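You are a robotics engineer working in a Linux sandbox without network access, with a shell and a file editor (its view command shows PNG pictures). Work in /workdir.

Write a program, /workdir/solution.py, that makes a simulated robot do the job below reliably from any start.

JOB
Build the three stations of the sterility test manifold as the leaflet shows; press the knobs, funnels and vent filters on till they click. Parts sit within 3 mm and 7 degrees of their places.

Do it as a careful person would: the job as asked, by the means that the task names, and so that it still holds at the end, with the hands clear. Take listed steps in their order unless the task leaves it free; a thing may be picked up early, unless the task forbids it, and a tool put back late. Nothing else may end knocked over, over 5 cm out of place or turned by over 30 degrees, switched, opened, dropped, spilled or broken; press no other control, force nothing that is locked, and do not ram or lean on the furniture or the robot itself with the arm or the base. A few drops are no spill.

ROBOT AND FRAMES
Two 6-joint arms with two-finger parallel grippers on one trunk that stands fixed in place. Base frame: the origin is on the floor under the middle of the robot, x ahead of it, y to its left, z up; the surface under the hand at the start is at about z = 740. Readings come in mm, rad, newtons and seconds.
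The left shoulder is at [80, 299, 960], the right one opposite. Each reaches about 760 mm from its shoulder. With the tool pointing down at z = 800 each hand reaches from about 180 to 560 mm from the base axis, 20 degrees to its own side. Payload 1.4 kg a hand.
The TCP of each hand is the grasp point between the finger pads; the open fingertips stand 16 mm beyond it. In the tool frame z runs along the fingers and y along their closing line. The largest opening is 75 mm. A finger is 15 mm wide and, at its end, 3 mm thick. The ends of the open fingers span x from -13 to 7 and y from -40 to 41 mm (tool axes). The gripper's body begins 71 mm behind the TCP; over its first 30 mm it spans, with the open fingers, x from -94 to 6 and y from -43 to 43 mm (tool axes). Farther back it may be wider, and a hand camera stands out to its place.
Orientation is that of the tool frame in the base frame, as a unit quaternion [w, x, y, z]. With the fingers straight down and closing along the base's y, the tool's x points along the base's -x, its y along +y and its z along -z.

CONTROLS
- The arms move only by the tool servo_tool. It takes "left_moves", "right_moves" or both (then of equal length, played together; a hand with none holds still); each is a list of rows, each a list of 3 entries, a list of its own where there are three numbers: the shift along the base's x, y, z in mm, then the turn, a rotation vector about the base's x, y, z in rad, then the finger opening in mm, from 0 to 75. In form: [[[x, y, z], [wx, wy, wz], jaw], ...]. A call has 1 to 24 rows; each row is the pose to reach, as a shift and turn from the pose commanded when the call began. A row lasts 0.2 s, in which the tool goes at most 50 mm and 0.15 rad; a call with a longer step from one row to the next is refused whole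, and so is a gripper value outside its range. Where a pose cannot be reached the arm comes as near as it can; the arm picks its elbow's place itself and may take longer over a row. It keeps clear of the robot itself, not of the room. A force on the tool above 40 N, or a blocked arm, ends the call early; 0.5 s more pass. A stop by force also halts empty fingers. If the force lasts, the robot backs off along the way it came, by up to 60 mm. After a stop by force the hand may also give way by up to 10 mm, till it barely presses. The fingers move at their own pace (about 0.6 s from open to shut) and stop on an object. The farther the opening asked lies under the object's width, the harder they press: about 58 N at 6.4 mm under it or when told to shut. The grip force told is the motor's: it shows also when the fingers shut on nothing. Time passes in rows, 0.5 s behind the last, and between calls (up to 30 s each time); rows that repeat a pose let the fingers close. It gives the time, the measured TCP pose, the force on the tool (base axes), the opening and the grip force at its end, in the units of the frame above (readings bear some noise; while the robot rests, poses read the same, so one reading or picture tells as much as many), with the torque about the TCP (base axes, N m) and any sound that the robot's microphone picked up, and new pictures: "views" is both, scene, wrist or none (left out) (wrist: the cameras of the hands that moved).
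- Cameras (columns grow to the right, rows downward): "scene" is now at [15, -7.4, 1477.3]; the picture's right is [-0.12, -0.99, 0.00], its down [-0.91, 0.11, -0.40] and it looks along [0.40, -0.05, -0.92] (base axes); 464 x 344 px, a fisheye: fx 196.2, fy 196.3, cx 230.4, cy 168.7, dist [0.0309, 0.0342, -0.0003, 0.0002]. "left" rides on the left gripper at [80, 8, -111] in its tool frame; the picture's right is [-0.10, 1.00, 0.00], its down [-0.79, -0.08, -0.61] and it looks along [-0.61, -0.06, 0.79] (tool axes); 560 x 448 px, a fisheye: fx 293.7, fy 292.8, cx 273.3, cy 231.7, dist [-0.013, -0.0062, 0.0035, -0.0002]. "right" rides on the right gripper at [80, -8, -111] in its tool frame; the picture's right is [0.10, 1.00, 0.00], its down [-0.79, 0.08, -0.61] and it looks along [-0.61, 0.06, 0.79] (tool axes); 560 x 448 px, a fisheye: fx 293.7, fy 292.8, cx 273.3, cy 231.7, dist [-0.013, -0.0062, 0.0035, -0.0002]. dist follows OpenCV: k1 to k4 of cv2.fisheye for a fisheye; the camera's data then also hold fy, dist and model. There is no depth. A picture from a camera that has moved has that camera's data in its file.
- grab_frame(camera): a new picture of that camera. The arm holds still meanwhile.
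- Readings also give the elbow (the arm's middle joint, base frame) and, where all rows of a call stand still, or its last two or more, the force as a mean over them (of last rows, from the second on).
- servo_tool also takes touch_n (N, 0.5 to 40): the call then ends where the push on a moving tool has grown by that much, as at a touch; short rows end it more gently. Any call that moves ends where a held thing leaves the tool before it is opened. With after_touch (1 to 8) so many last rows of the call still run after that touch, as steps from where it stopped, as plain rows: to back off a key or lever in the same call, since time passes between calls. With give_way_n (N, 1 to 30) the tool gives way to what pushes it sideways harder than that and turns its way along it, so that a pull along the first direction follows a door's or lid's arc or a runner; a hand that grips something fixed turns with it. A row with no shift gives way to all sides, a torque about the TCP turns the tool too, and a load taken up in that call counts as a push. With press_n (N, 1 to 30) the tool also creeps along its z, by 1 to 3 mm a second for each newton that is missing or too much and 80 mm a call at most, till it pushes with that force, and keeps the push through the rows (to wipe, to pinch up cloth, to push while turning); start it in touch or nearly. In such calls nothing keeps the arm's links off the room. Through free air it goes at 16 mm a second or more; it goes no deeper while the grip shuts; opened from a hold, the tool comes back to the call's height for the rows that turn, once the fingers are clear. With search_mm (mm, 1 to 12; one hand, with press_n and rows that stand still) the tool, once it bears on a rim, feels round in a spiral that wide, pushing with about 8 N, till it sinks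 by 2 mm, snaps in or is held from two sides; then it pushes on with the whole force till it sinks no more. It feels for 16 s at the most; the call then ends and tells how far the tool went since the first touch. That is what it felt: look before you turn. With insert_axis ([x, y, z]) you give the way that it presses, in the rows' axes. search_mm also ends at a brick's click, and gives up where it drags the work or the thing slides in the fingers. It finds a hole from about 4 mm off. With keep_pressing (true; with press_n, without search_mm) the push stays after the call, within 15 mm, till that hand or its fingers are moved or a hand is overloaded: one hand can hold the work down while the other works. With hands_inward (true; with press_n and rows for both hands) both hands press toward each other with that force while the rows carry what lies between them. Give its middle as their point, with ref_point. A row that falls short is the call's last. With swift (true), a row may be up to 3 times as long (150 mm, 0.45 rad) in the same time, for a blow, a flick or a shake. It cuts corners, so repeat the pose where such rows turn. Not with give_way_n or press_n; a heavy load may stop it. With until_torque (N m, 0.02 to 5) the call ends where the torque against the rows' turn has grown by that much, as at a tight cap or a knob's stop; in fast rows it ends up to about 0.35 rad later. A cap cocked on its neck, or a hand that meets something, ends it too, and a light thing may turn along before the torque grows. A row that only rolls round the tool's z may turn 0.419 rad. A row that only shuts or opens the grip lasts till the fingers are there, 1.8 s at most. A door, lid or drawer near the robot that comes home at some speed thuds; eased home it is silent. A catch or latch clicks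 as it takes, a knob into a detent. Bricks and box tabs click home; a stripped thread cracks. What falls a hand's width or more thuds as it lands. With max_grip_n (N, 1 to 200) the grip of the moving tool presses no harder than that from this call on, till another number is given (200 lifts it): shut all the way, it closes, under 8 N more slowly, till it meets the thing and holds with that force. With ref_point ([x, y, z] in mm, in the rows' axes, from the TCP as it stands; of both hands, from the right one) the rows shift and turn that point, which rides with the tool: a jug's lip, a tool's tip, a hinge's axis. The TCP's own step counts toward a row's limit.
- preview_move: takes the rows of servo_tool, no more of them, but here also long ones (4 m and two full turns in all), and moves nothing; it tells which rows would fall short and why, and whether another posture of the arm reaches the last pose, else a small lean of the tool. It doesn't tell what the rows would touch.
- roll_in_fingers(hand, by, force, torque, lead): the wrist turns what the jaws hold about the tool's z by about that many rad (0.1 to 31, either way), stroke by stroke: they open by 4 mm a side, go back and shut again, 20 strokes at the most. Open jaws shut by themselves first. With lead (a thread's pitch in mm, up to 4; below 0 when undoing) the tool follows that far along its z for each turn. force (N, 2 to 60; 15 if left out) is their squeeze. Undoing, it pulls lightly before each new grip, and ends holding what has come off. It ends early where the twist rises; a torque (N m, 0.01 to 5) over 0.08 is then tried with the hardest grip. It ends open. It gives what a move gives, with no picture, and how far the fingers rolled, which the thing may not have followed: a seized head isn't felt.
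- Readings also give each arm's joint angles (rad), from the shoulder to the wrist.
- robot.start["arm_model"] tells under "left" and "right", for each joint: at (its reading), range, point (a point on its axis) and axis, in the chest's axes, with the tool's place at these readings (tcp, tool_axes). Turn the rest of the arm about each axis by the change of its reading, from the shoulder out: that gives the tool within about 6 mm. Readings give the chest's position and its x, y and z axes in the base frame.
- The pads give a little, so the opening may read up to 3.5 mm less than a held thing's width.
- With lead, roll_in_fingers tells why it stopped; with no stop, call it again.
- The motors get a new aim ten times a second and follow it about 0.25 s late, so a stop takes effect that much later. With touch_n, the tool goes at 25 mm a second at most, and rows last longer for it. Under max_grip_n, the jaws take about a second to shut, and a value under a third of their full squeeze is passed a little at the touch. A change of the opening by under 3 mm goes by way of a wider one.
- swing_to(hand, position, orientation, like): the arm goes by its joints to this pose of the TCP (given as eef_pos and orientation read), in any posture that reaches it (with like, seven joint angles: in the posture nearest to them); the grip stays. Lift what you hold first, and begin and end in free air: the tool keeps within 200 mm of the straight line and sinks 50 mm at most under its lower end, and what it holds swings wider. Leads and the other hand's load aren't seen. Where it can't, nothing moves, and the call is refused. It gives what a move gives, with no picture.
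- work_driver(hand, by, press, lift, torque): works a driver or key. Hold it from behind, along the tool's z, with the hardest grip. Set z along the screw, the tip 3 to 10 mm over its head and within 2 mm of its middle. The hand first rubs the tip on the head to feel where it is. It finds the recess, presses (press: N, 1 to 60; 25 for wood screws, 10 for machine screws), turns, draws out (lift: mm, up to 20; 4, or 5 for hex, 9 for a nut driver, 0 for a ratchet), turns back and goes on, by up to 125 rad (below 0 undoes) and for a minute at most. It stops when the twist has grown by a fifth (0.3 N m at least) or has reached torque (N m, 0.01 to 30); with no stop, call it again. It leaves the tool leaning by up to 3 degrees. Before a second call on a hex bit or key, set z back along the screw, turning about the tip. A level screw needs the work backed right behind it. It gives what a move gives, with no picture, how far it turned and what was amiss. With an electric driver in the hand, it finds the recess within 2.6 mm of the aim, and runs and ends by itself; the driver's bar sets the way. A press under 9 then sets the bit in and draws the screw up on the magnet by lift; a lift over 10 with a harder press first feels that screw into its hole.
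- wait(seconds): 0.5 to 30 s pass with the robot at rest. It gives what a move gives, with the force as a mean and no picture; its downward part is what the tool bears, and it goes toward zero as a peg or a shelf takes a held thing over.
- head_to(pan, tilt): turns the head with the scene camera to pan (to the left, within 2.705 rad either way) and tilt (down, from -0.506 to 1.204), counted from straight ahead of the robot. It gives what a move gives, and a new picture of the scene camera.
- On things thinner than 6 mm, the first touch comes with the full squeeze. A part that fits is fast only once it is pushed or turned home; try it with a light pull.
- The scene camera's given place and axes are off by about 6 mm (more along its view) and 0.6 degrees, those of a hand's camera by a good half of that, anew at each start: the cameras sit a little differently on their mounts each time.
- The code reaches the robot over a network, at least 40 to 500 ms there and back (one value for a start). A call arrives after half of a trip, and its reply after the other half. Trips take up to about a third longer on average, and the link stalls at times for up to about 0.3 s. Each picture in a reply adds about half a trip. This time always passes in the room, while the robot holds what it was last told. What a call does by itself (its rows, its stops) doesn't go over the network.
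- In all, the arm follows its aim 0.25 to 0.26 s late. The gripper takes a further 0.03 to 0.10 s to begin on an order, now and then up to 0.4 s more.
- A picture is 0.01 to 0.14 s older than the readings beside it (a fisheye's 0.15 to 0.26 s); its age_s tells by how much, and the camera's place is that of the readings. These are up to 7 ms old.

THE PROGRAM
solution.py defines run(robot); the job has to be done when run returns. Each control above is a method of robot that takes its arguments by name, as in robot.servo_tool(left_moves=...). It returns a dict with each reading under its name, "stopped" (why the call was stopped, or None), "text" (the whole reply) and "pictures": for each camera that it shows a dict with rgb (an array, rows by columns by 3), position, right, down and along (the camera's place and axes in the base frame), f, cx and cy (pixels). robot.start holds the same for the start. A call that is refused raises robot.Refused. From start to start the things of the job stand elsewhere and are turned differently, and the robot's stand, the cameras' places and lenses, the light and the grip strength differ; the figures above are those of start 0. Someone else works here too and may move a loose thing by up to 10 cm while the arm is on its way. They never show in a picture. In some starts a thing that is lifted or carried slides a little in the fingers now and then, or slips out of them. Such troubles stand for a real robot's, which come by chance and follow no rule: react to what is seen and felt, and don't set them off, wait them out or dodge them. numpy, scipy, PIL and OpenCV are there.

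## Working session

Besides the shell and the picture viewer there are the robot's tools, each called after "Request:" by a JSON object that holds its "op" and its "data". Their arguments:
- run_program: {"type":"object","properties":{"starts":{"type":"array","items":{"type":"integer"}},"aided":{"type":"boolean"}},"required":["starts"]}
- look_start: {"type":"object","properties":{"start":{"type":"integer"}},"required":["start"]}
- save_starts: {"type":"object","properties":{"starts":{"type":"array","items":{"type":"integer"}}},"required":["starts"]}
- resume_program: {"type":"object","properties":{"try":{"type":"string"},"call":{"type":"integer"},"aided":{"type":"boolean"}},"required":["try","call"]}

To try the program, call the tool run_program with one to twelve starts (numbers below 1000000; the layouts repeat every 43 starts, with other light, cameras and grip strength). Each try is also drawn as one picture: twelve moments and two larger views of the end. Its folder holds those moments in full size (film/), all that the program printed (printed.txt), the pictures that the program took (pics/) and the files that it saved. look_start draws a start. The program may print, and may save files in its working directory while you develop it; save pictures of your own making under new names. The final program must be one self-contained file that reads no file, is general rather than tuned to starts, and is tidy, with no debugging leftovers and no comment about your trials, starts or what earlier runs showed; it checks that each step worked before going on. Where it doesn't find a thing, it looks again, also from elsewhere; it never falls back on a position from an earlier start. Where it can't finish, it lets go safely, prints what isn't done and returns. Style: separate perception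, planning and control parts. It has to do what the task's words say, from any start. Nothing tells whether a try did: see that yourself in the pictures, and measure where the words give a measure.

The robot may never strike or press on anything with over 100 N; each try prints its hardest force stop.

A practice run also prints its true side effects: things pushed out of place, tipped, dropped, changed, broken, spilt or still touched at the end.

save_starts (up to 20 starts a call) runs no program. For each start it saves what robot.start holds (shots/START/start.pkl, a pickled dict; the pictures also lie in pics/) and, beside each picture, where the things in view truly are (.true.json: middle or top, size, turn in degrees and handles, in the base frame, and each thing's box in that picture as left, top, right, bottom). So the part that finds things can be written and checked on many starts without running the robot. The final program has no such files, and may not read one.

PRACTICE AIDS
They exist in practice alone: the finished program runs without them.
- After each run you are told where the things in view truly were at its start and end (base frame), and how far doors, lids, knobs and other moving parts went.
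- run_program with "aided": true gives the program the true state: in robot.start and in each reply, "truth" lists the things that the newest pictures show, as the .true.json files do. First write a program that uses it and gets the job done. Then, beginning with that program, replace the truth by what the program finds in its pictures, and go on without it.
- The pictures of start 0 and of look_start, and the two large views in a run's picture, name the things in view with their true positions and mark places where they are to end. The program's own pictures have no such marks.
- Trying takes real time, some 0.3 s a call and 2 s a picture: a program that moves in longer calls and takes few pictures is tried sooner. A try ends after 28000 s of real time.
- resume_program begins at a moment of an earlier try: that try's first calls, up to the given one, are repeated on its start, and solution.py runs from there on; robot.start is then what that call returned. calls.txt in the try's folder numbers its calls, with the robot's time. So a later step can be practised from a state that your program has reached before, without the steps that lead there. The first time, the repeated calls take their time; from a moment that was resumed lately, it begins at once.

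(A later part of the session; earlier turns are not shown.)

```bash
cd /workdir/dev && ls -la src . | head -80 && cat src/a_geometry.py src/b_shapes.py src/c_view.py
```

```text
.:
total 528
drwxr-xr-x 4 agent agent   4096 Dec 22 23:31 .
drwxr-xr-x 8 agent agent   4096 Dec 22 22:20 ..
drwxr-xr-x 2 agent agent   4096 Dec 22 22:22 __pycache__
-rw-r--r-- 1 agent agent   2331 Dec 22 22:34 arm1.py
-rw-r--r-- 1 agent agent   2855 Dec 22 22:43 arm2.py
-rw-r--r-- 1 agent agent   1101 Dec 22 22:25 ba0.py
-rw-r--r-- 1 agent agent   1418 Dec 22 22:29 ba1.pkl
-rw-r--r-- 1 agent agent   2111 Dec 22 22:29 ba1.py
-rw-r--r-- 1 agent agent    380 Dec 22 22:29 ba2.py
-rw-r--r-- 1 agent agent   4172 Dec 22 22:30 ba3.pkl
-rw-r--r-- 1 agent agent   1601 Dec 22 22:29 ba3.py
-rw-r--r-- 1 agent agent 173197 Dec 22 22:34 ba4.pkl
-rw-r--r-- 1 agent agent   1179 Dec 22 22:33 ba4.py
-rw-r--r-- 1 agent agent   1407 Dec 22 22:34 ba5.py
-rw-r--r-- 1 agent agent  18784 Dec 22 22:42 ba6.pkl
-rw-r--r-- 1 agent agent   2278 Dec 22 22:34 ba6.py
-rw-r--r-- 1 agent agent    525 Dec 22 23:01 build.py
-rw-r--r-- 1 agent agent    479 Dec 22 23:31 c1.py
-rw-r--r-- 1 agent agent    688 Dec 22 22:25 cam0.py
-rw-r--r-- 1 agent agent   1880 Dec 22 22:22 ctl0.py
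-rw-r--r-- 1 agent agent    377 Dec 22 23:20 d0.py
-rw-r--r-- 1 agent agent   1248 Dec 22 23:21 d1.py
-rw-r--r-- 1 agent agent   2242 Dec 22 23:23 d2.py
-rw-r--r-- 1 agent agent   1080 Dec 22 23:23 d3.py
-rw-r--r-- 1 agent agent   1957 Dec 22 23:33 d4.py
-rw-r--r-- 1 agent agent    524 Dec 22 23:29 d5.py
-rw-r--r-- 1 agent agent    186 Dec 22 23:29 d6.py
-rw-r--r-- 1 agent agent   1622 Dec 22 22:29 devba.py
-rw-r--r-- 1 agent agent   3876 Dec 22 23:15 devkit.py
-rw-r--r-- 1 agent agent    397 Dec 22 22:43 f0.py
-rw-r--r-- 1 agent agent   1112 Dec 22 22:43 f1.py
-rw-r--r-- 1 agent agent   2672 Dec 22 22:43 f2.py
-rw-r--r-- 1 agent agent    238 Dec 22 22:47 g0.py
-rw-r--r-- 1 agent agent    471 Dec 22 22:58 g1.py
-rw-r--r-- 1 agent agent    492 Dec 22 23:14 g2.py
-rw-r--r-- 1 agent agent    635 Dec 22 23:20 g3.py
-rw-r--r-- 1 agent agent 124592 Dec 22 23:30 gba.pkl
-rw-r--r-- 1 agent agent   5263 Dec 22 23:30 gba.py
-rw-r--r-- 1 agent agent    936 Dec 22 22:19 k0.py
-rw-r--r-- 1 agent agent    343 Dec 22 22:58 k1.py
-rw-r--r-- 1 agent agent   1086 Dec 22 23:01 k2.py
-rw-r--r-- 1 agent agent   2524 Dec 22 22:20 kin.py
-rw-r--r-- 1 agent agent   1533 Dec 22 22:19 lay.py
-rw-r--r-- 1 agent agent   2822 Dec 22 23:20 lib.py
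-rw-r--r-- 1 agent agent   2608 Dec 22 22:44 p0.py
-rw-r--r-- 1 agent agent   2710 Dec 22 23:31 pba.py
-rw-r--r-- 1 agent agent    973 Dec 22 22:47 s0.py
-rw-r--r-- 1 agent agent    356 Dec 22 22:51 s1.py
-rw-r--r-- 1 agent agent   1265 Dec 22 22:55 s2.py
-rw-r--r-- 1 agent agent    807 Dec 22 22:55 s3.py
drwxr-xr-x 2 agent agent   4096 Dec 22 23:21 src
-rw-r--r-- 1 agent agent   1101 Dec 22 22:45 t0.py
-rw-r--r-- 1 agent agent   2160 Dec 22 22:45 t1.py
-rw-r--r-- 1 agent agent    380 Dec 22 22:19 view.py

src:
total 96
drwxr-xr-x 2 agent agent  4096 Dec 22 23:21 .
drwxr-xr-x 4 agent agent  4096 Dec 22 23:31 ..
-rw-r--r-- 1 agent agent  2365 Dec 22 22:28 a_geometry.py
-rw-r--r-- 1 agent agent 11529 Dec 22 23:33 b_shapes.py
-rw-r--r-- 1 agent agent 14180 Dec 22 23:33 c_view.py
-rw-r--r-- 1 agent agent  5160 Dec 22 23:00 d_arm.py
-rw-r--r-- 1 agent agent  7708 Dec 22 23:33 e_detect.py
-rw-r--r-- 1 agent agent  6624 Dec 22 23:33 f_world.py
-rw-r--r-- 1 agent agent  8287 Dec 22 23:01 g_plan.py
-rw-r--r-- 1 agent agent  5718 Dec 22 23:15 h_control.py
-rw-r--r-- 1 agent agent 11007 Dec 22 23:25 i_job.py
"""Builds the three stations of the sterility test manifold.

The leaflet's order is kept: knobs, filter bases, membranes, funnels, lids, vent filters.
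Perception fits the known outlines of the parts to the hand cameras' pictures, planning chooses
reachable and collision-free hand poses, and control carries them out and checks each step.
Lengths are in mm and angles in rad; poses are 4 x 4 matrices.
"""
import itertools
from dataclasses import dataclass, field

import cv2
import numpy as np

# ======================================================================================
# Geometry
# ======================================================================================

UP = np.array([0.0, 0.0, 1.0])
DEG = np.pi / 180
TABLE = 740.0
SIDE = {"left": 1.0, "right": -1.0}


def norm(v):
    return np.linalg.norm(v, axis=-1)


def unit(v):
    v = np.asarray(v, float)
    return v / (norm(v)[..., None] + 1e-12)


def wrap(angle):
    return (angle + np.pi) % (2 * np.pi) - np.pi


def rot(vector):
    return cv2.Rodrigues(np.array(vector, float))[0]


def rotvec(matrix):
    return cv2.Rodrigues(np.array(matrix, float))[0].ravel()


def angle_between(a, b):
    return float(np.arctan2(norm(np.cross(a, b)), np.dot(a, b)))


def turn_onto(a, b):
    """The least rotation that takes direction a to direction b."""
    axis = np.cross(a, b)
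    if norm(axis) < 1e-9:
        axis = np.cross(a, [0.6, 0.8, 0.1])
    return rot(unit(axis) * angle_between(a, b))


def pose(rotation=None, position=(0, 0, 0)):
    matrix = np.eye(4)
    if rotation is not None:
        matrix[:3, :3] = rotation
    matrix[:3, 3] = position
    return matrix


def inv(matrix):
    return pose(matrix[:3, :3].T, -matrix[:3, :3].T @ matrix[:3, 3])


def apply(matrix, points):
    return np.asarray(points, float) @ matrix[:3, :3].T + matrix[:3, 3]


def shifted(matrix, shift):
    return pose(matrix[:3, :3], matrix[:3, 3] + shift)


def turned(matrix, rotation, about):
    return pose(rotation @ matrix[:3, :3], about + rotation @ (matrix[:3, 3] - about))


def nudged(matrix, twist):
    """The pose shifted by twist[:3] and turned about its own origin by twist[3:]."""
    return pose(rot(twist[3:]) @ matrix[:3, :3], matrix[:3, 3] + twist[:3])


def twist_between(start, end):
    return np.r_[end[:3, 3] - start[:3, 3], rotvec(end[:3, :3] @ start[:3, :3].T)]
# ======================================================================================
# Perception: shapes
# ======================================================================================


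class Shape:
    """The edges that a thing shows and the solids that hide edges, in the thing's own frame.

    rings: (x, y, z, radius) circles; tubes: (x, y, z0, z1, outer, inner) upright solids whose
    flanks are edges too; lines: pairs of points; hulls: convex solids as rows (normal, offset).
    """

    def __init__(self, rings=(), tubes=(), lines=(), hulls=(), spacing=2.0):
        self.rings, self.lines = np.array(rings, float).reshape(-1, 4), lines
        self.tubes = np.array(tubes, float).reshape(-1, 6)
        self.hulls = [np.array(hull, float) for hull in hulls]
        points, tangents = [np.zeros((0, 3))], [np.zeros((0, 3))]
        for x, y, z, radius in rings:
            a = np.linspace(0, 2 * np.pi, max(14, int(2 * np.pi * radius / spacing)), endpoint=False)
            points.append(np.c_[x + radius * np.cos(a), y + radius * np.sin(a), z + 0 * a])
            tangents.append(np.c_[-np.sin(a), np.cos(a), 0 * a])
        for start, end in np.array(lines, float).reshape(-1, 2, 3):
            count = max(2, int(norm(end - start) / spacing / 1.5))
            points.append(start + (np.arange(count)[:, None] + 0.5) / count * (end - start))
            tangents.append(np.tile(unit(end - start), (count, 1)))
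        self.points, self.tangents = np.vstack(points), np.vstack(tangents)
        self.flanks = np.array([(x, y, z, outer, side) for x, y, z0, z1, outer, _ in self.tubes
                                for z in np.arange(z0 + 1.5, z1 - 1, spacing * 0.75)
                                for side in (-1, 1)]).reshape(-1, 5)

    def edges(self, eye):
        """Points and tangents of all edges for an eye at this place, hidden ones included."""
        centre, radius, side = self.flanks[:, :3], self.flanks[:, 3], self.flanks[:, 4]
        to_eye = eye[:2] - centre[:, :2]
        a = np.arctan2(to_eye[:, 1], to_eye[:, 0]) + side * np.arccos(np.minimum(1, radius / (norm(to_eye) + 1e-9)))
        flank = centre + radius[:, None] * np.c_[np.cos(a), np.sin(a), 0 * a]
        return np.vstack([self.points, flank]), np.vstack([self.tangents, np.tile(UP, (len(flank), 1))])

    def hides(self, eye, points, margin):
        """Which points the solids, grown by the margin, hide from the eye."""
        ray = points - eye
        ray = np.where(np.abs(ray) < 1e-9, 1e-9, ray)
        hidden = np.zeros(len(points), bool)
        if len(self.tubes):
            x, y, z0, z1, outer, inner = self.tubes.T[:, :, None]
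            ta, tb = (z0 - margin - eye[2]) / ray[:, 2], (z1 + margin - eye[2]) / ray[:, 2]
            t0, t1 = np.maximum(np.minimum(ta, tb), 0), np.minimum(np.maximum(ta, tb), 1)
            a = ray[:, 0] ** 2 + ray[:, 1] ** 2
            b = (eye[0] - x) * ray[:, 0] + (eye[1] - y) * ray[:, 1]
            c = (eye[0] - x) ** 2 + (eye[1] - y) ** 2
            first, nearest, last = (a * t * t + 2 * b * t + c for t in (t0, np.clip(-b / a, t0, t1), t1))
            in_wall = (inner == 0) | (np.maximum(first, last) > np.maximum(inner - margin, 0) ** 2)
            hidden |= ((t0 < t1) & (nearest < (outer + margin) ** 2) & in_wall).any(0)
        for hull in self.hulls:
            rate = hull[:, :3] @ ray.T
            t = (hull[:, 3] + margin - hull[:, :3] @ eye)[:, None] / np.where(np.abs(rate) < 1e-9, 1e-9, rate)
            hidden |= np.where(rate < 0, t, 0).max(0).clip(0) < np.where(rate >= 0, t, 1).min(0).clip(None, 1)
        return hidden

    def distance(self, points):
        """Distance of points from the solids, with bores counted as filled."""
        nearest = np.full(points.shape[:-1], np.inf)
        for x, y, z0, z1, outer, _ in self.tubes:
            out = np.hypot(points[..., 0] - x, points[..., 1] - y) - outer
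            over = np.abs(points[..., 2] - (z0 + z1) / 2) - (z1 - z0) / 2
            nearest = np.minimum(nearest, np.where((out > 0) & (over > 0), np.hypot(out, over), np.maximum(out, over)))
        for hull in self.hulls:
            nearest = np.minimum(nearest, (points @ hull[:, :3].T - hull[:, 3]).max(-1))
        return nearest


@dataclass(eq=False)
class Body:
    """A shape at a pose."""
    shape: Shape
    pose: np.ndarray

    @property
    def place(self):
        return self.pose[:3, 3]

    @property
    def axis(self):
        return self.pose[:3, 2]

    def hides(self, eye, points, margin):
        back = inv(self.pose)
        return self.shape.hides(apply(back, eye), apply(back, points), margin)

    def distance(self, points):
        return self.shape.distance(apply(inv(self.pose), points))


def box_hull(low, high):
    return np.c_[np.vstack([-np.eye(3), np.eye(3)]), np.r_[-np.array(low, float), high]]


def lathe(rings, tubes, spacing):
    return Shape([(0, 0, *ring) for ring in rings], [(0, 0, *tube) for tube in tubes], spacing=spacing)


@dataclass(eq=False)
class Kind:
    """A sort of part. Its frame has the origin in the middle of its lower end and z along its axis."""
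    name: str
    shape: Shape
    radius: float   # of the band that the fingers hold
    middle: float   # height of the middle of that band
    hold: float     # height at which fingers from above pinch it
    seat: tuple     # y and z of its origin in the manifold's frame once it is mounted
    depth: float    # how far it enters its seat
    clicks: bool
    rests: tuple    # tilts in degrees at which it can lie on a level surface
    share: float    # least share of its band that shows its colour


class Part(Body):
    """One of the parts to be mounted; one in its seat also knows its station."""

    def __init__(self, kind, at, station=None):
        super().__init__(kind.shape, at)
        self.kind, self.station = kind, station

    @property
    def centre(self):
        return self.place + self.kind.middle * self.axis

    @property
    def tilt(self):
        return angle_between(self.axis, UP)


KNOB = Kind("valve knob", lathe(
    [(31.2, 10.2), (28.9, 12.05), (15.9, 12.05), (0.5, 5.2)],
    [(0, 15.9, 5.7, 0), (15.9, 28.9, 12.05, 0), (28.9, 31.2, 10.2, 0)], 1.2),
    radius=12.05, middle=22.5, hold=22.0, seat=(-47.25, 30.5), depth=15.0, clicks=True,
    rests=(0, 90, 180), share=0.6)
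BASE = Kind("filter base", lathe(
    [(36.4, 23.7), (36.4, 20.5), (32, 20.5), (28.4, 23.7), (28.4, 27.45), (20.8, 27.45), (0.5, 7.25)],
    [(0, 20.8, 7.75, 0), (20.8, 28.4, 27.45, 0), (28.4, 32, 23.7, 0), (32, 36.4, 23.7, 20.5)], 2.5),
    radius=27.45, middle=24.5, hold=22.5, seat=(10.7, 32.0), depth=20.0, clicks=False,
    rests=(0, 45, 180), share=0.7)
MEMBRANE = Kind("membrane disc", lathe(
    [(13.8, 17.25), (12.2, 19.35), (0, 19.35)],
    [(0, 12.2, 19.35, 0), (12.2, 13.8, 17.25, 0)], 1.5),
    radius=19.5, middle=7.0, hold=10.5, seat=(10.7, 64.5), depth=4.0, clicks=False,
    rests=(0, 90, 180), share=0.25)
FUNNEL = Kind("filter funnel", lathe(
    [(67.6, 27.4), (67.6, 24.8), (9, 27.4), (0.5, 27.4)],
    [(0.5, 9, 27.4, 24.8), (9, 67.6, 27.4, 24.8)], 2.0),
    radius=27.4, middle=34.0, hold=46.0, seat=(10.7, 60.7), depth=8.0, clicks=True,
    rests=(0, 90, 180), share=0.7)
LID = Kind("funnel lid", lathe(
    [(0, 23.5), (7.8, 27.35), (15.6, 27.35), (16.8, 6.35), (25, 6.35), (25, 2.85)],
    [(0, 7.8, 23.5, 0), (7.8, 15.6, 27.35, 0), (16.8, 25, 6.35, 2.85)], 1.5),
    radius=27.35, middle=11.7, hold=12.8, seat=(10.7, 121.7), depth=7.0, clicks=False,
    rests=(0, 156), share=0.7)
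VENT = Kind("vent filter", lathe(
    [(9.4, 13.85), (16.4, 13.85), (17.4, 10.85), (17.4, 3.2), (24, 3.2)],
    [(0, 9.4, 2.6, 0), (9.4, 16.4, 13.85, 0), (17.4, 24, 3.2, 0)], 1.2),
    radius=13.9, middle=12.9, hold=11.5, seat=(10.7, 138.0), depth=8.5, clicks=True,
    rests=(0, 36, 144, 180), share=0.4)
KINDS = (KNOB, BASE, MEMBRANE, FUNNEL, LID, VENT)
SITS_ON = {MEMBRANE: BASE, FUNNEL: BASE, LID: FUNNEL, VENT: LID}
STATIONS = (-85.0, 0.0, 85.0)


def rectangle(left, right, front, back, height, corner=0.0):
    return ([((x, front + corner, height), (x, back - corner, height)) for x in (left, right)]
            + [((left + corner, y, height), (right - corner, y, height)) for y in (front, back)])


def sockets(places, floor, top, radius, bore):
    """The rings and the tubes of upright sockets."""
    return ([(*place, *ring) for place in places for ring in ((top, radius), (top, bore), (floor, radius))],
            [(*place, floor, top, radius, bore) for place in places])


def manifold_shape():
    for_bases = sockets([(x, BASE.seat[0]) for x in STATIONS], 28.5, 51.6, 14.9, 8.4)
    for_knobs = sockets([(x, KNOB.seat[0]) for x in STATIONS], 28.5, 45.6, 11.4, 6.15)
    lines = rectangle(-123.6, 123.6, -64.85, 42.3, 0) + rectangle(-123.6, 123.6, -64.85, 42.3, 27.1)
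    hulls = [box_hull((-123.6, -64.85, 0), (123.6, 42.3, 27.1)), box_hull((97, 42.3, 8), (111, 68, 20))]
    return Shape(for_bases[0] + for_knobs[0], for_bases[1] + for_knobs[1], lines, hulls, 2.5)


def assembly_shape(mounted):
    """The manifold and the parts mounted on it as one shape."""
    rings, tubes = [MANIFOLD.rings], [MANIFOLD.tubes]
< truncated lines 348-376 >
....array([0, opening / 2, 0])
        heel = -71.2 if finger > 0 else -64.05
        edges = [((6.34, 3.56, 7.4), (6.34, 7.09, -12.6)), ((6.34, 7.09, -12.6), (6.34, 23, -50.9)),
                 ((-13.58, 0, 5.4), (-43.64, 0, -40.6)), ((6.34, 23, heel), (-25, 23, heel))]
        lines += list((np.array(edges + 3 * [((5.91, 0, 14.3), (5.91, 2.5, 14.3))]) + shift) * mirror)
        for outer, low, high in (((0, 0.985, 0.174, 4.8), -12.6, 14.3), ((0, 0.924, 0.384, 1.7), heel, -12.6)):
            faces = np.array([outer, (0, 1, 0, 23), (0, -1, 0, 0), (1, 0, 0, 6.34), (-0.837, 0, 0.547, 14.3),
                              (0, 0, -1, -low), (0, 0, 1, high)])
            hulls.append(np.c_[faces[:, :3] * mirror, faces[:, 3] + faces[:, :3] @ shift])
    return Shape(lines=lines, spacing=1.0), Shape(hulls=hulls)
# ======================================================================================
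# Perception: pictures and outline fitting
# ======================================================================================


class View:
    """A fisheye picture with the pose of its camera."""

    BINS = 8

    def __init__(self, picture):
        self.rgb = np.ascontiguousarray(picture["rgb"], dtype=np.uint8)
        self.focal = np.array([picture["f"], picture["fy"]], float)
        self.centre = np.array([picture["cx"], picture["cy"]], float)
        self.dist = np.array(picture["dist"], float)
        u, _, vt = np.linalg.svd(np.c_[picture["right"], picture["down"], picture["along"]])
        self.pose = pose(u @ vt, picture["position"])
        self.arm, self.joints, self.masks, self.screens = None, None, None, []
        red, green, blue = cv2.split(255 * (self.rgb.astype(np.float32) / 255) ** 0.7)
        self.tones = cv2.merge([cv2.GaussianBlur(0.3 * red + 0.59 * green + 0.11 * blue, (0, 0), 0.6),
                                cv2.GaussianBlur(0.6 * (red - green), (0, 0), 0.9),
                                cv2.GaussianBlur(0.6 * blue - 0.3 * (red + green), (0, 0), 0.9)])
        self._ridges = {}

    @property
    def eye(self):
        return self.pose[:3, 3]

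    def project(self, points):
        local = (points - self.eye) @ self.pose[:3, :3]
        off = np.hypot(local[..., 0], local[..., 1]) + 1e-9
        angle = np.arctan2(off, local[..., 2])
        a2, k = np.minimum(angle * angle, 2.0), self.dist
        bent = angle * (1 + a2 * (k[0] + a2 * (k[1] + a2 * (k[2] + a2 * k[3]))))
        return self.centre + self.focal * local[..., :2] * (bent / off)[..., None]

    def rays(self, pixels):
        flat = (np.asarray(pixels, float) - self.centre) / self.focal
        bent = norm(flat) + 1e-9
        angle, k = bent, self.dist
        for _ in range(8):
            a2 = np.minimum(angle * angle, 2.0)
            angle = bent / (1 + a2 * (k[0] + a2 * (k[1] + a2 * (k[2] + a2 * k[3]))))
        local = np.concatenate([flat * (np.sin(angle) / bent)[..., None], np.cos(angle)[..., None]], -1)
        return local @ self.pose[:3, :3].T

    def on_level(self, pixels, height):
        ray = self.rays(pixels)
        return self.eye + ray * ((height - self.eye[2]) / np.minimum(ray[..., 2], -1e-3))[..., None]

    def covers(self, pixels, border=4):
        rows, columns = self.rgb.shape[:2]
        inside = (pixels >= border).all(-1) & (pixels < np.array([columns, rows]) - 1 - border).all(-1)
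        return inside & (norm(pixels - [columns / 2, rows / 2]) < 0.53 * columns - border)

    def sees(self, points, bodies=(), margin=0.0):
        """Which points are in the picture and not behind the hand, what it holds, or the bodies."""
        seen = self.covers(self.project(points))
        for screen in self.screens:
            seen &= ~screen.hides(np.zeros(3), apply(inv(self.pose), points), 0.3)
        for body in bodies:
            seen &= ~body.hides(self.eye, points, margin)
        return seen

    def sample(self, image, pixels):
        pixels = np.asarray(pixels, np.float32)
        if not pixels.size:
            return np.zeros(pixels.shape[:-1] + image.shape[2:], image.dtype)
        grid = pixels.reshape(-1, pixels.shape[-2], 2)
        values = cv2.remap(image, grid, None, cv2.INTER_LINEAR, borderMode=cv2.BORDER_REPLICATE)
        return values.reshape(pixels.shape[:-1] + image.shape[2:])

    def hues(self):
        """Logarithms of red, green and blue over those of the picture's common grey."""
        rgb = cv2.GaussianBlur(self.rgb.astype(np.float32), (0, 0), 1) + 4
        few = rgb[::6, ::6].reshape(-1, 3)
        greys = few[(few.min(1) > 0.75 * few.max(1)) & (few[:, 1] > np.percentile(few[:, 1], 45))]
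        return cv2.split(np.log(rgb / np.median(greys if len(greys) else few, axis=0)))

    def ridges(self, width):
        """For each edge direction, a map of how much a pixel looks like lying near such an edge."""
        if width not in self._ridges:
            dx, dy = (cv2.Sobel(self.tones, -1, *order, scale=0.125) for order in ((1, 0), (0, 1)))
            xx, yy, xy = (cv2.GaussianBlur((a * b).sum(2), (0, 0), 0.7) for a, b in ((dx, dx), (dy, dy), (dx, dy)))
            strength = np.sqrt(np.hypot(xx - yy, 2 * xy))
            strength = np.maximum(strength - 0.7 * cv2.GaussianBlur(strength, (0, 0), 2.0) - 0.3, 0)
            strength, facing = strength / (strength + 1.5), np.arctan2(2 * xy, xx - yy)
            maps = []
            for k in range(self.BINS):
                along = strength * np.maximum(np.cos(facing - np.float32(2 * np.pi * k / self.BINS)), 0) ** 3
                along = cv2.dilate(along, cv2.getStructuringElement(cv2.MORPH_ELLIPSE, (2 * width + 1,) * 2))
                along = cv2.GaussianBlur(along, (0, 0), 0.4 + 0.5 * width)
                maps.append(along - 0.7 * cv2.blur(along, (8 * width + 9,) * 2))
            self._ridges[width] = np.pad(np.array(maps)[:, 2:-2, 2:-2], ((0, 0), (2, 2), (2, 2)))
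        return self._ridges[width]

    def ridge_values(self, pixels, normals, width):
        maps = self.ridges(width)
        bins = np.round(np.arctan2(normals[..., 1], normals[..., 0]) / np.pi * self.BINS).astype(np.int32) % self.BINS
        column = (pixels[..., 0] + 0.5).astype(np.int32).clip(0, maps.shape[2] - 1)
        row = (pixels[..., 1] + 0.5).astype(np.int32).clip(0, maps.shape[1] - 1)
        return maps.ravel()[(bins * maps.shape[1] + row) * maps.shape[2] + column]

    def edge_peaks(self, pixels, normals, reach, keep=4):
        """Offsets along each normal of the strongest edges that cross it, and how sure each is."""
        steps = np.arange(-reach - 1.5, reach + 1.6, 0.5)
        line = pixels[:, None] + steps[None, :, None] * normals[:, None]
        along = (normals[:, ::-1] * [1, -1])[:, None]
        before, middle, after = (self.sample(self.tones, line + side * along) for side in (-1.3, 0, 1.3))
        profile = (before + middle + after) / 3
        slope = norm(profile[:, 2:] - profile[:, :-2])
        slope = cv2.blur(slope, (3, 1))
        sideways = norm(after - before)[:, 2:-2] / 2.6
        left, top, right = slope[:, :-2], slope[:, 1:-1], slope[:, 2:]
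        strength = np.where((top > left) & (top >= right) & (sideways < 0.7 * top), top, 0)
        place = steps[2:-2] + 0.25 * (right - left) / np.maximum(2 * top - left - right, 1e-6)
        best = np.argsort(-strength, axis=1)[:, :keep]
        strength = np.maximum(np.take_along_axis(strength, best, 1) - 1.2, 0)
        return np.take_along_axis(place, best, 1).clip(-reach - 2, reach + 2), strength / (strength + 3.0)


class Outline:
    """The edge points of a body that a view should show."""

    def __init__(self, view, body, others=()):
        self.view, self.body = view, body
        eye = apply(inv(body.pose), view.eye)
        local, tangents = body.shape.edges(eye)
        points = apply(body.pose, local)
        pixels = view.project(points)
        along = view.project(points + 0.2 * tangents @ body.pose[:3, :3].T) - pixels
        index = np.flatnonzero(view.covers(pixels) & (norm(along) * norm(points - view.eye) > 0.03 * view.focal[0]))
        index = index[~body.shape.hides(eye, local[index], -0.15)]
        for other in others:
            if other is not body and len(index):
                index = index[~other.hides(view.eye, points[index], -0.2)]
        for screen in view.screens:
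            index = index[~screen.hides(np.zeros(3), apply(inv(view.pose), points[index]), 0.3)]
        self.index, self.local, self.pixels = index, local[index], pixels[index]
        self.normals = unit(along[index])[:, ::-1] * [-1, 1]

    def __len__(self):
        return len(self.index)

    def find_edges(self, reach):
        self.peaks, self.sureness = self.view.edge_peaks(self.pixels, self.normals, reach)

    def misses(self, blur):
        """For each point: how far the matching edge lies along its normal, and the match's weight."""
        moved = ((self.view.project(apply(self.body.pose, self.local)) - self.pixels) * self.normals).sum(1)
        gaps = self.peaks - moved[:, None]
        weights = self.sureness * np.exp(-0.5 * (gaps / blur) ** 2)
        total = weights.sum(1)
        return (weights * gaps).sum(1) / (total + 1e-9), total / (total + 0.25)

    def slopes(self, about):
        """Pixels that each point moves along its normal for a twist of the body about a point."""
        points = apply(self.body.pose, self.local)
        moved = self.view.project(points + 0.01 * np.eye(3)[:, None]) - self.view.project(points)
        rate = (moved * self.normals).sum(2).T / 0.01
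        return np.c_[rate, np.cross(points - about, rate)]


def spread(shift, turn):
    """Covariance of a twist from the standard deviations of its shift and its turn."""
    return np.diag(np.r_[np.broadcast_to(shift, 3), np.broadcast_to(turn, 3)] ** 2.0)


def wobble(shift, tilt, part):
    """Covariance of the pose of a round part that may have shifted, and tilted about its centre."""
    covariance, lever = spread(shift, 0), np.eye(6)
    covariance[3:, 3:] = tilt ** 2 * (np.eye(3) - np.outer(part.axis, part.axis))
    lever[:3, 3:] = np.cross(np.eye(3), part.place - part.centre).T
    return lever @ covariance @ lever.T


class Fit:
    """Moves one view or one body until the outlines of the bodies lie on the edges of the views."""

    PIXEL_NOISE = 1.6

    def __init__(self, free, covariance, views, bodies, others=()):
        self.free, self.views, self.bodies, self.others = free, views, bodies, (*bodies, *others)
        self.prior, self.prior_covariance = free.pose.copy(), covariance + spread(1e-3, 1e-5)
        self.covariance, self.score, self.count = self.prior_covariance, 0.0, 0
        self.sign = -1 if isinstance(free, View) else 1

    def outlines(self):
        found = [Outline(view, body, dict.fromkeys(self.others)) for view in self.views for body in self.bodies]
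        return [outline for outline in found if len(outline)]

    def surprise(self):
        """Squared standard deviations between the pose and where it was expected."""
        twist = twist_between(self.prior, self.free.pose)
        return float(twist @ np.linalg.solve(self.prior_covariance, twist))

    def refine(self, blurs=(2.0, 1.2, 0.8)):
        stiffness = np.linalg.inv(self.prior_covariance)
        self.score, self.count, outlines = 0.0, 0, []
        for blur in blurs:
            outlines = self.outlines()
            for outline in outlines:
                outline.find_edges(np.ceil(3 * blur))
            slopes = [self.sign * outline.slopes(self.free.pose[:3, 3]) for outline in outlines]
            for _ in range(4):
                normal, pull = stiffness.copy(), stiffness @ twist_between(self.free.pose, self.prior)
                for outline, slope in zip(outlines, slopes):
                    miss, weight = outline.misses(blur)
                    weighted = slope.T * (weight / (self.PIXEL_NOISE * max(blur, 1)) ** 2)
                    normal, pull = normal + weighted @ slope, pull + weighted @ miss
                self.covariance = np.linalg.inv(normal)
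                self.free.pose = nudged(self.free.pose, 1.3 * self.covariance @ pull)
        if outlines:
            weights = np.concatenate([outline.misses(0.7)[1] for outline in outlines])
            self.score, self.count = float(weights.mean()), len(weights)
        return self

    def guesses(self, keep):
        """The most promising distinct poses among many drawn from the prior."""
        view = self.views[0]
        outlines = [outline for outline in self.outlines() if outline.view is view]
        if not outlines:
            return []
        every = sum(map(len, outlines)) // 130 + 1
        points = np.vstack([apply(outline.body.pose, outline.local) for outline in outlines])[::every]
        normals = np.vstack([outline.normals for outline in outlines])[::every]
        pixels, root = view.project(points), np.linalg.cholesky(self.prior_covariance)
        flow = np.array([view.project(points + self.sign * 0.01 * (mode[:3] + np.cross(mode[3:], points - self.prior[:3, 3])))
                         - pixels for mode in root.T]).reshape(6, -1) / 0.01
        sizes = np.linalg.svd(flow, compute_uv=False) / np.sqrt(len(points))
        if sizes[0] < 1.2:
            return []
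        flow, pixels, dice = flow.astype(np.float32), pixels.astype(np.float32), np.random.default_rng(0)

        def best_of(draws, width, count):
            marks = np.concatenate([
                view.ridge_values(pixels + (part.astype(np.float32) @ flow).reshape(len(part), -1, 2), normals, width).mean(1)
                for part in np.array_split(draws, len(draws) // 2000 + 1)]) - 0.001 * (draws ** 2).sum(1)
            draws, chosen = draws[np.argsort(-marks)[:3000]], []
            while len(draws) and len(chosen) < count:
                chosen.append(draws[0])
                draws = draws[norm((draws - draws[0]) @ scale) > 3]
            return np.array(chosen)

        scale = np.linalg.cholesky(flow.astype(float) @ flow.T / len(points) + 1e-3 * np.eye(6))
        jitter = np.linalg.cholesky(np.linalg.inv(scale @ scale.T / 1.5 ** 2 + 4 * np.eye(6)))
        draws = 1.2 * dice.standard_normal((int(np.clip(12 * np.prod(1 + sizes / 1.5), 500, 60000)), 6))
        draws = best_of(draws, 2, 30)
        for width, count in ((2, 15), (1, keep)):
            draws = np.repeat(draws, 120, axis=0)
            draws = best_of(draws + dice.standard_normal(draws.shape) @ jitter.T, width, count)
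        return [nudged(self.prior, root @ draw) for draw in draws]

    def search(self, keep=3):
        """Refines from the prior and from the best guesses, and keeps the best result."""
        results = []
        for guess in [self.prior, *self.guesses(keep)]:
            self.free.pose = guess
            self.refine()
            results.append((self.score * min(1, self.count / 30) - 0.002 * self.surprise(), self.free.pose))
        self.free.pose = max(results, key=lambda result: result[0])[1]
        return self.refine((0.8,))
```

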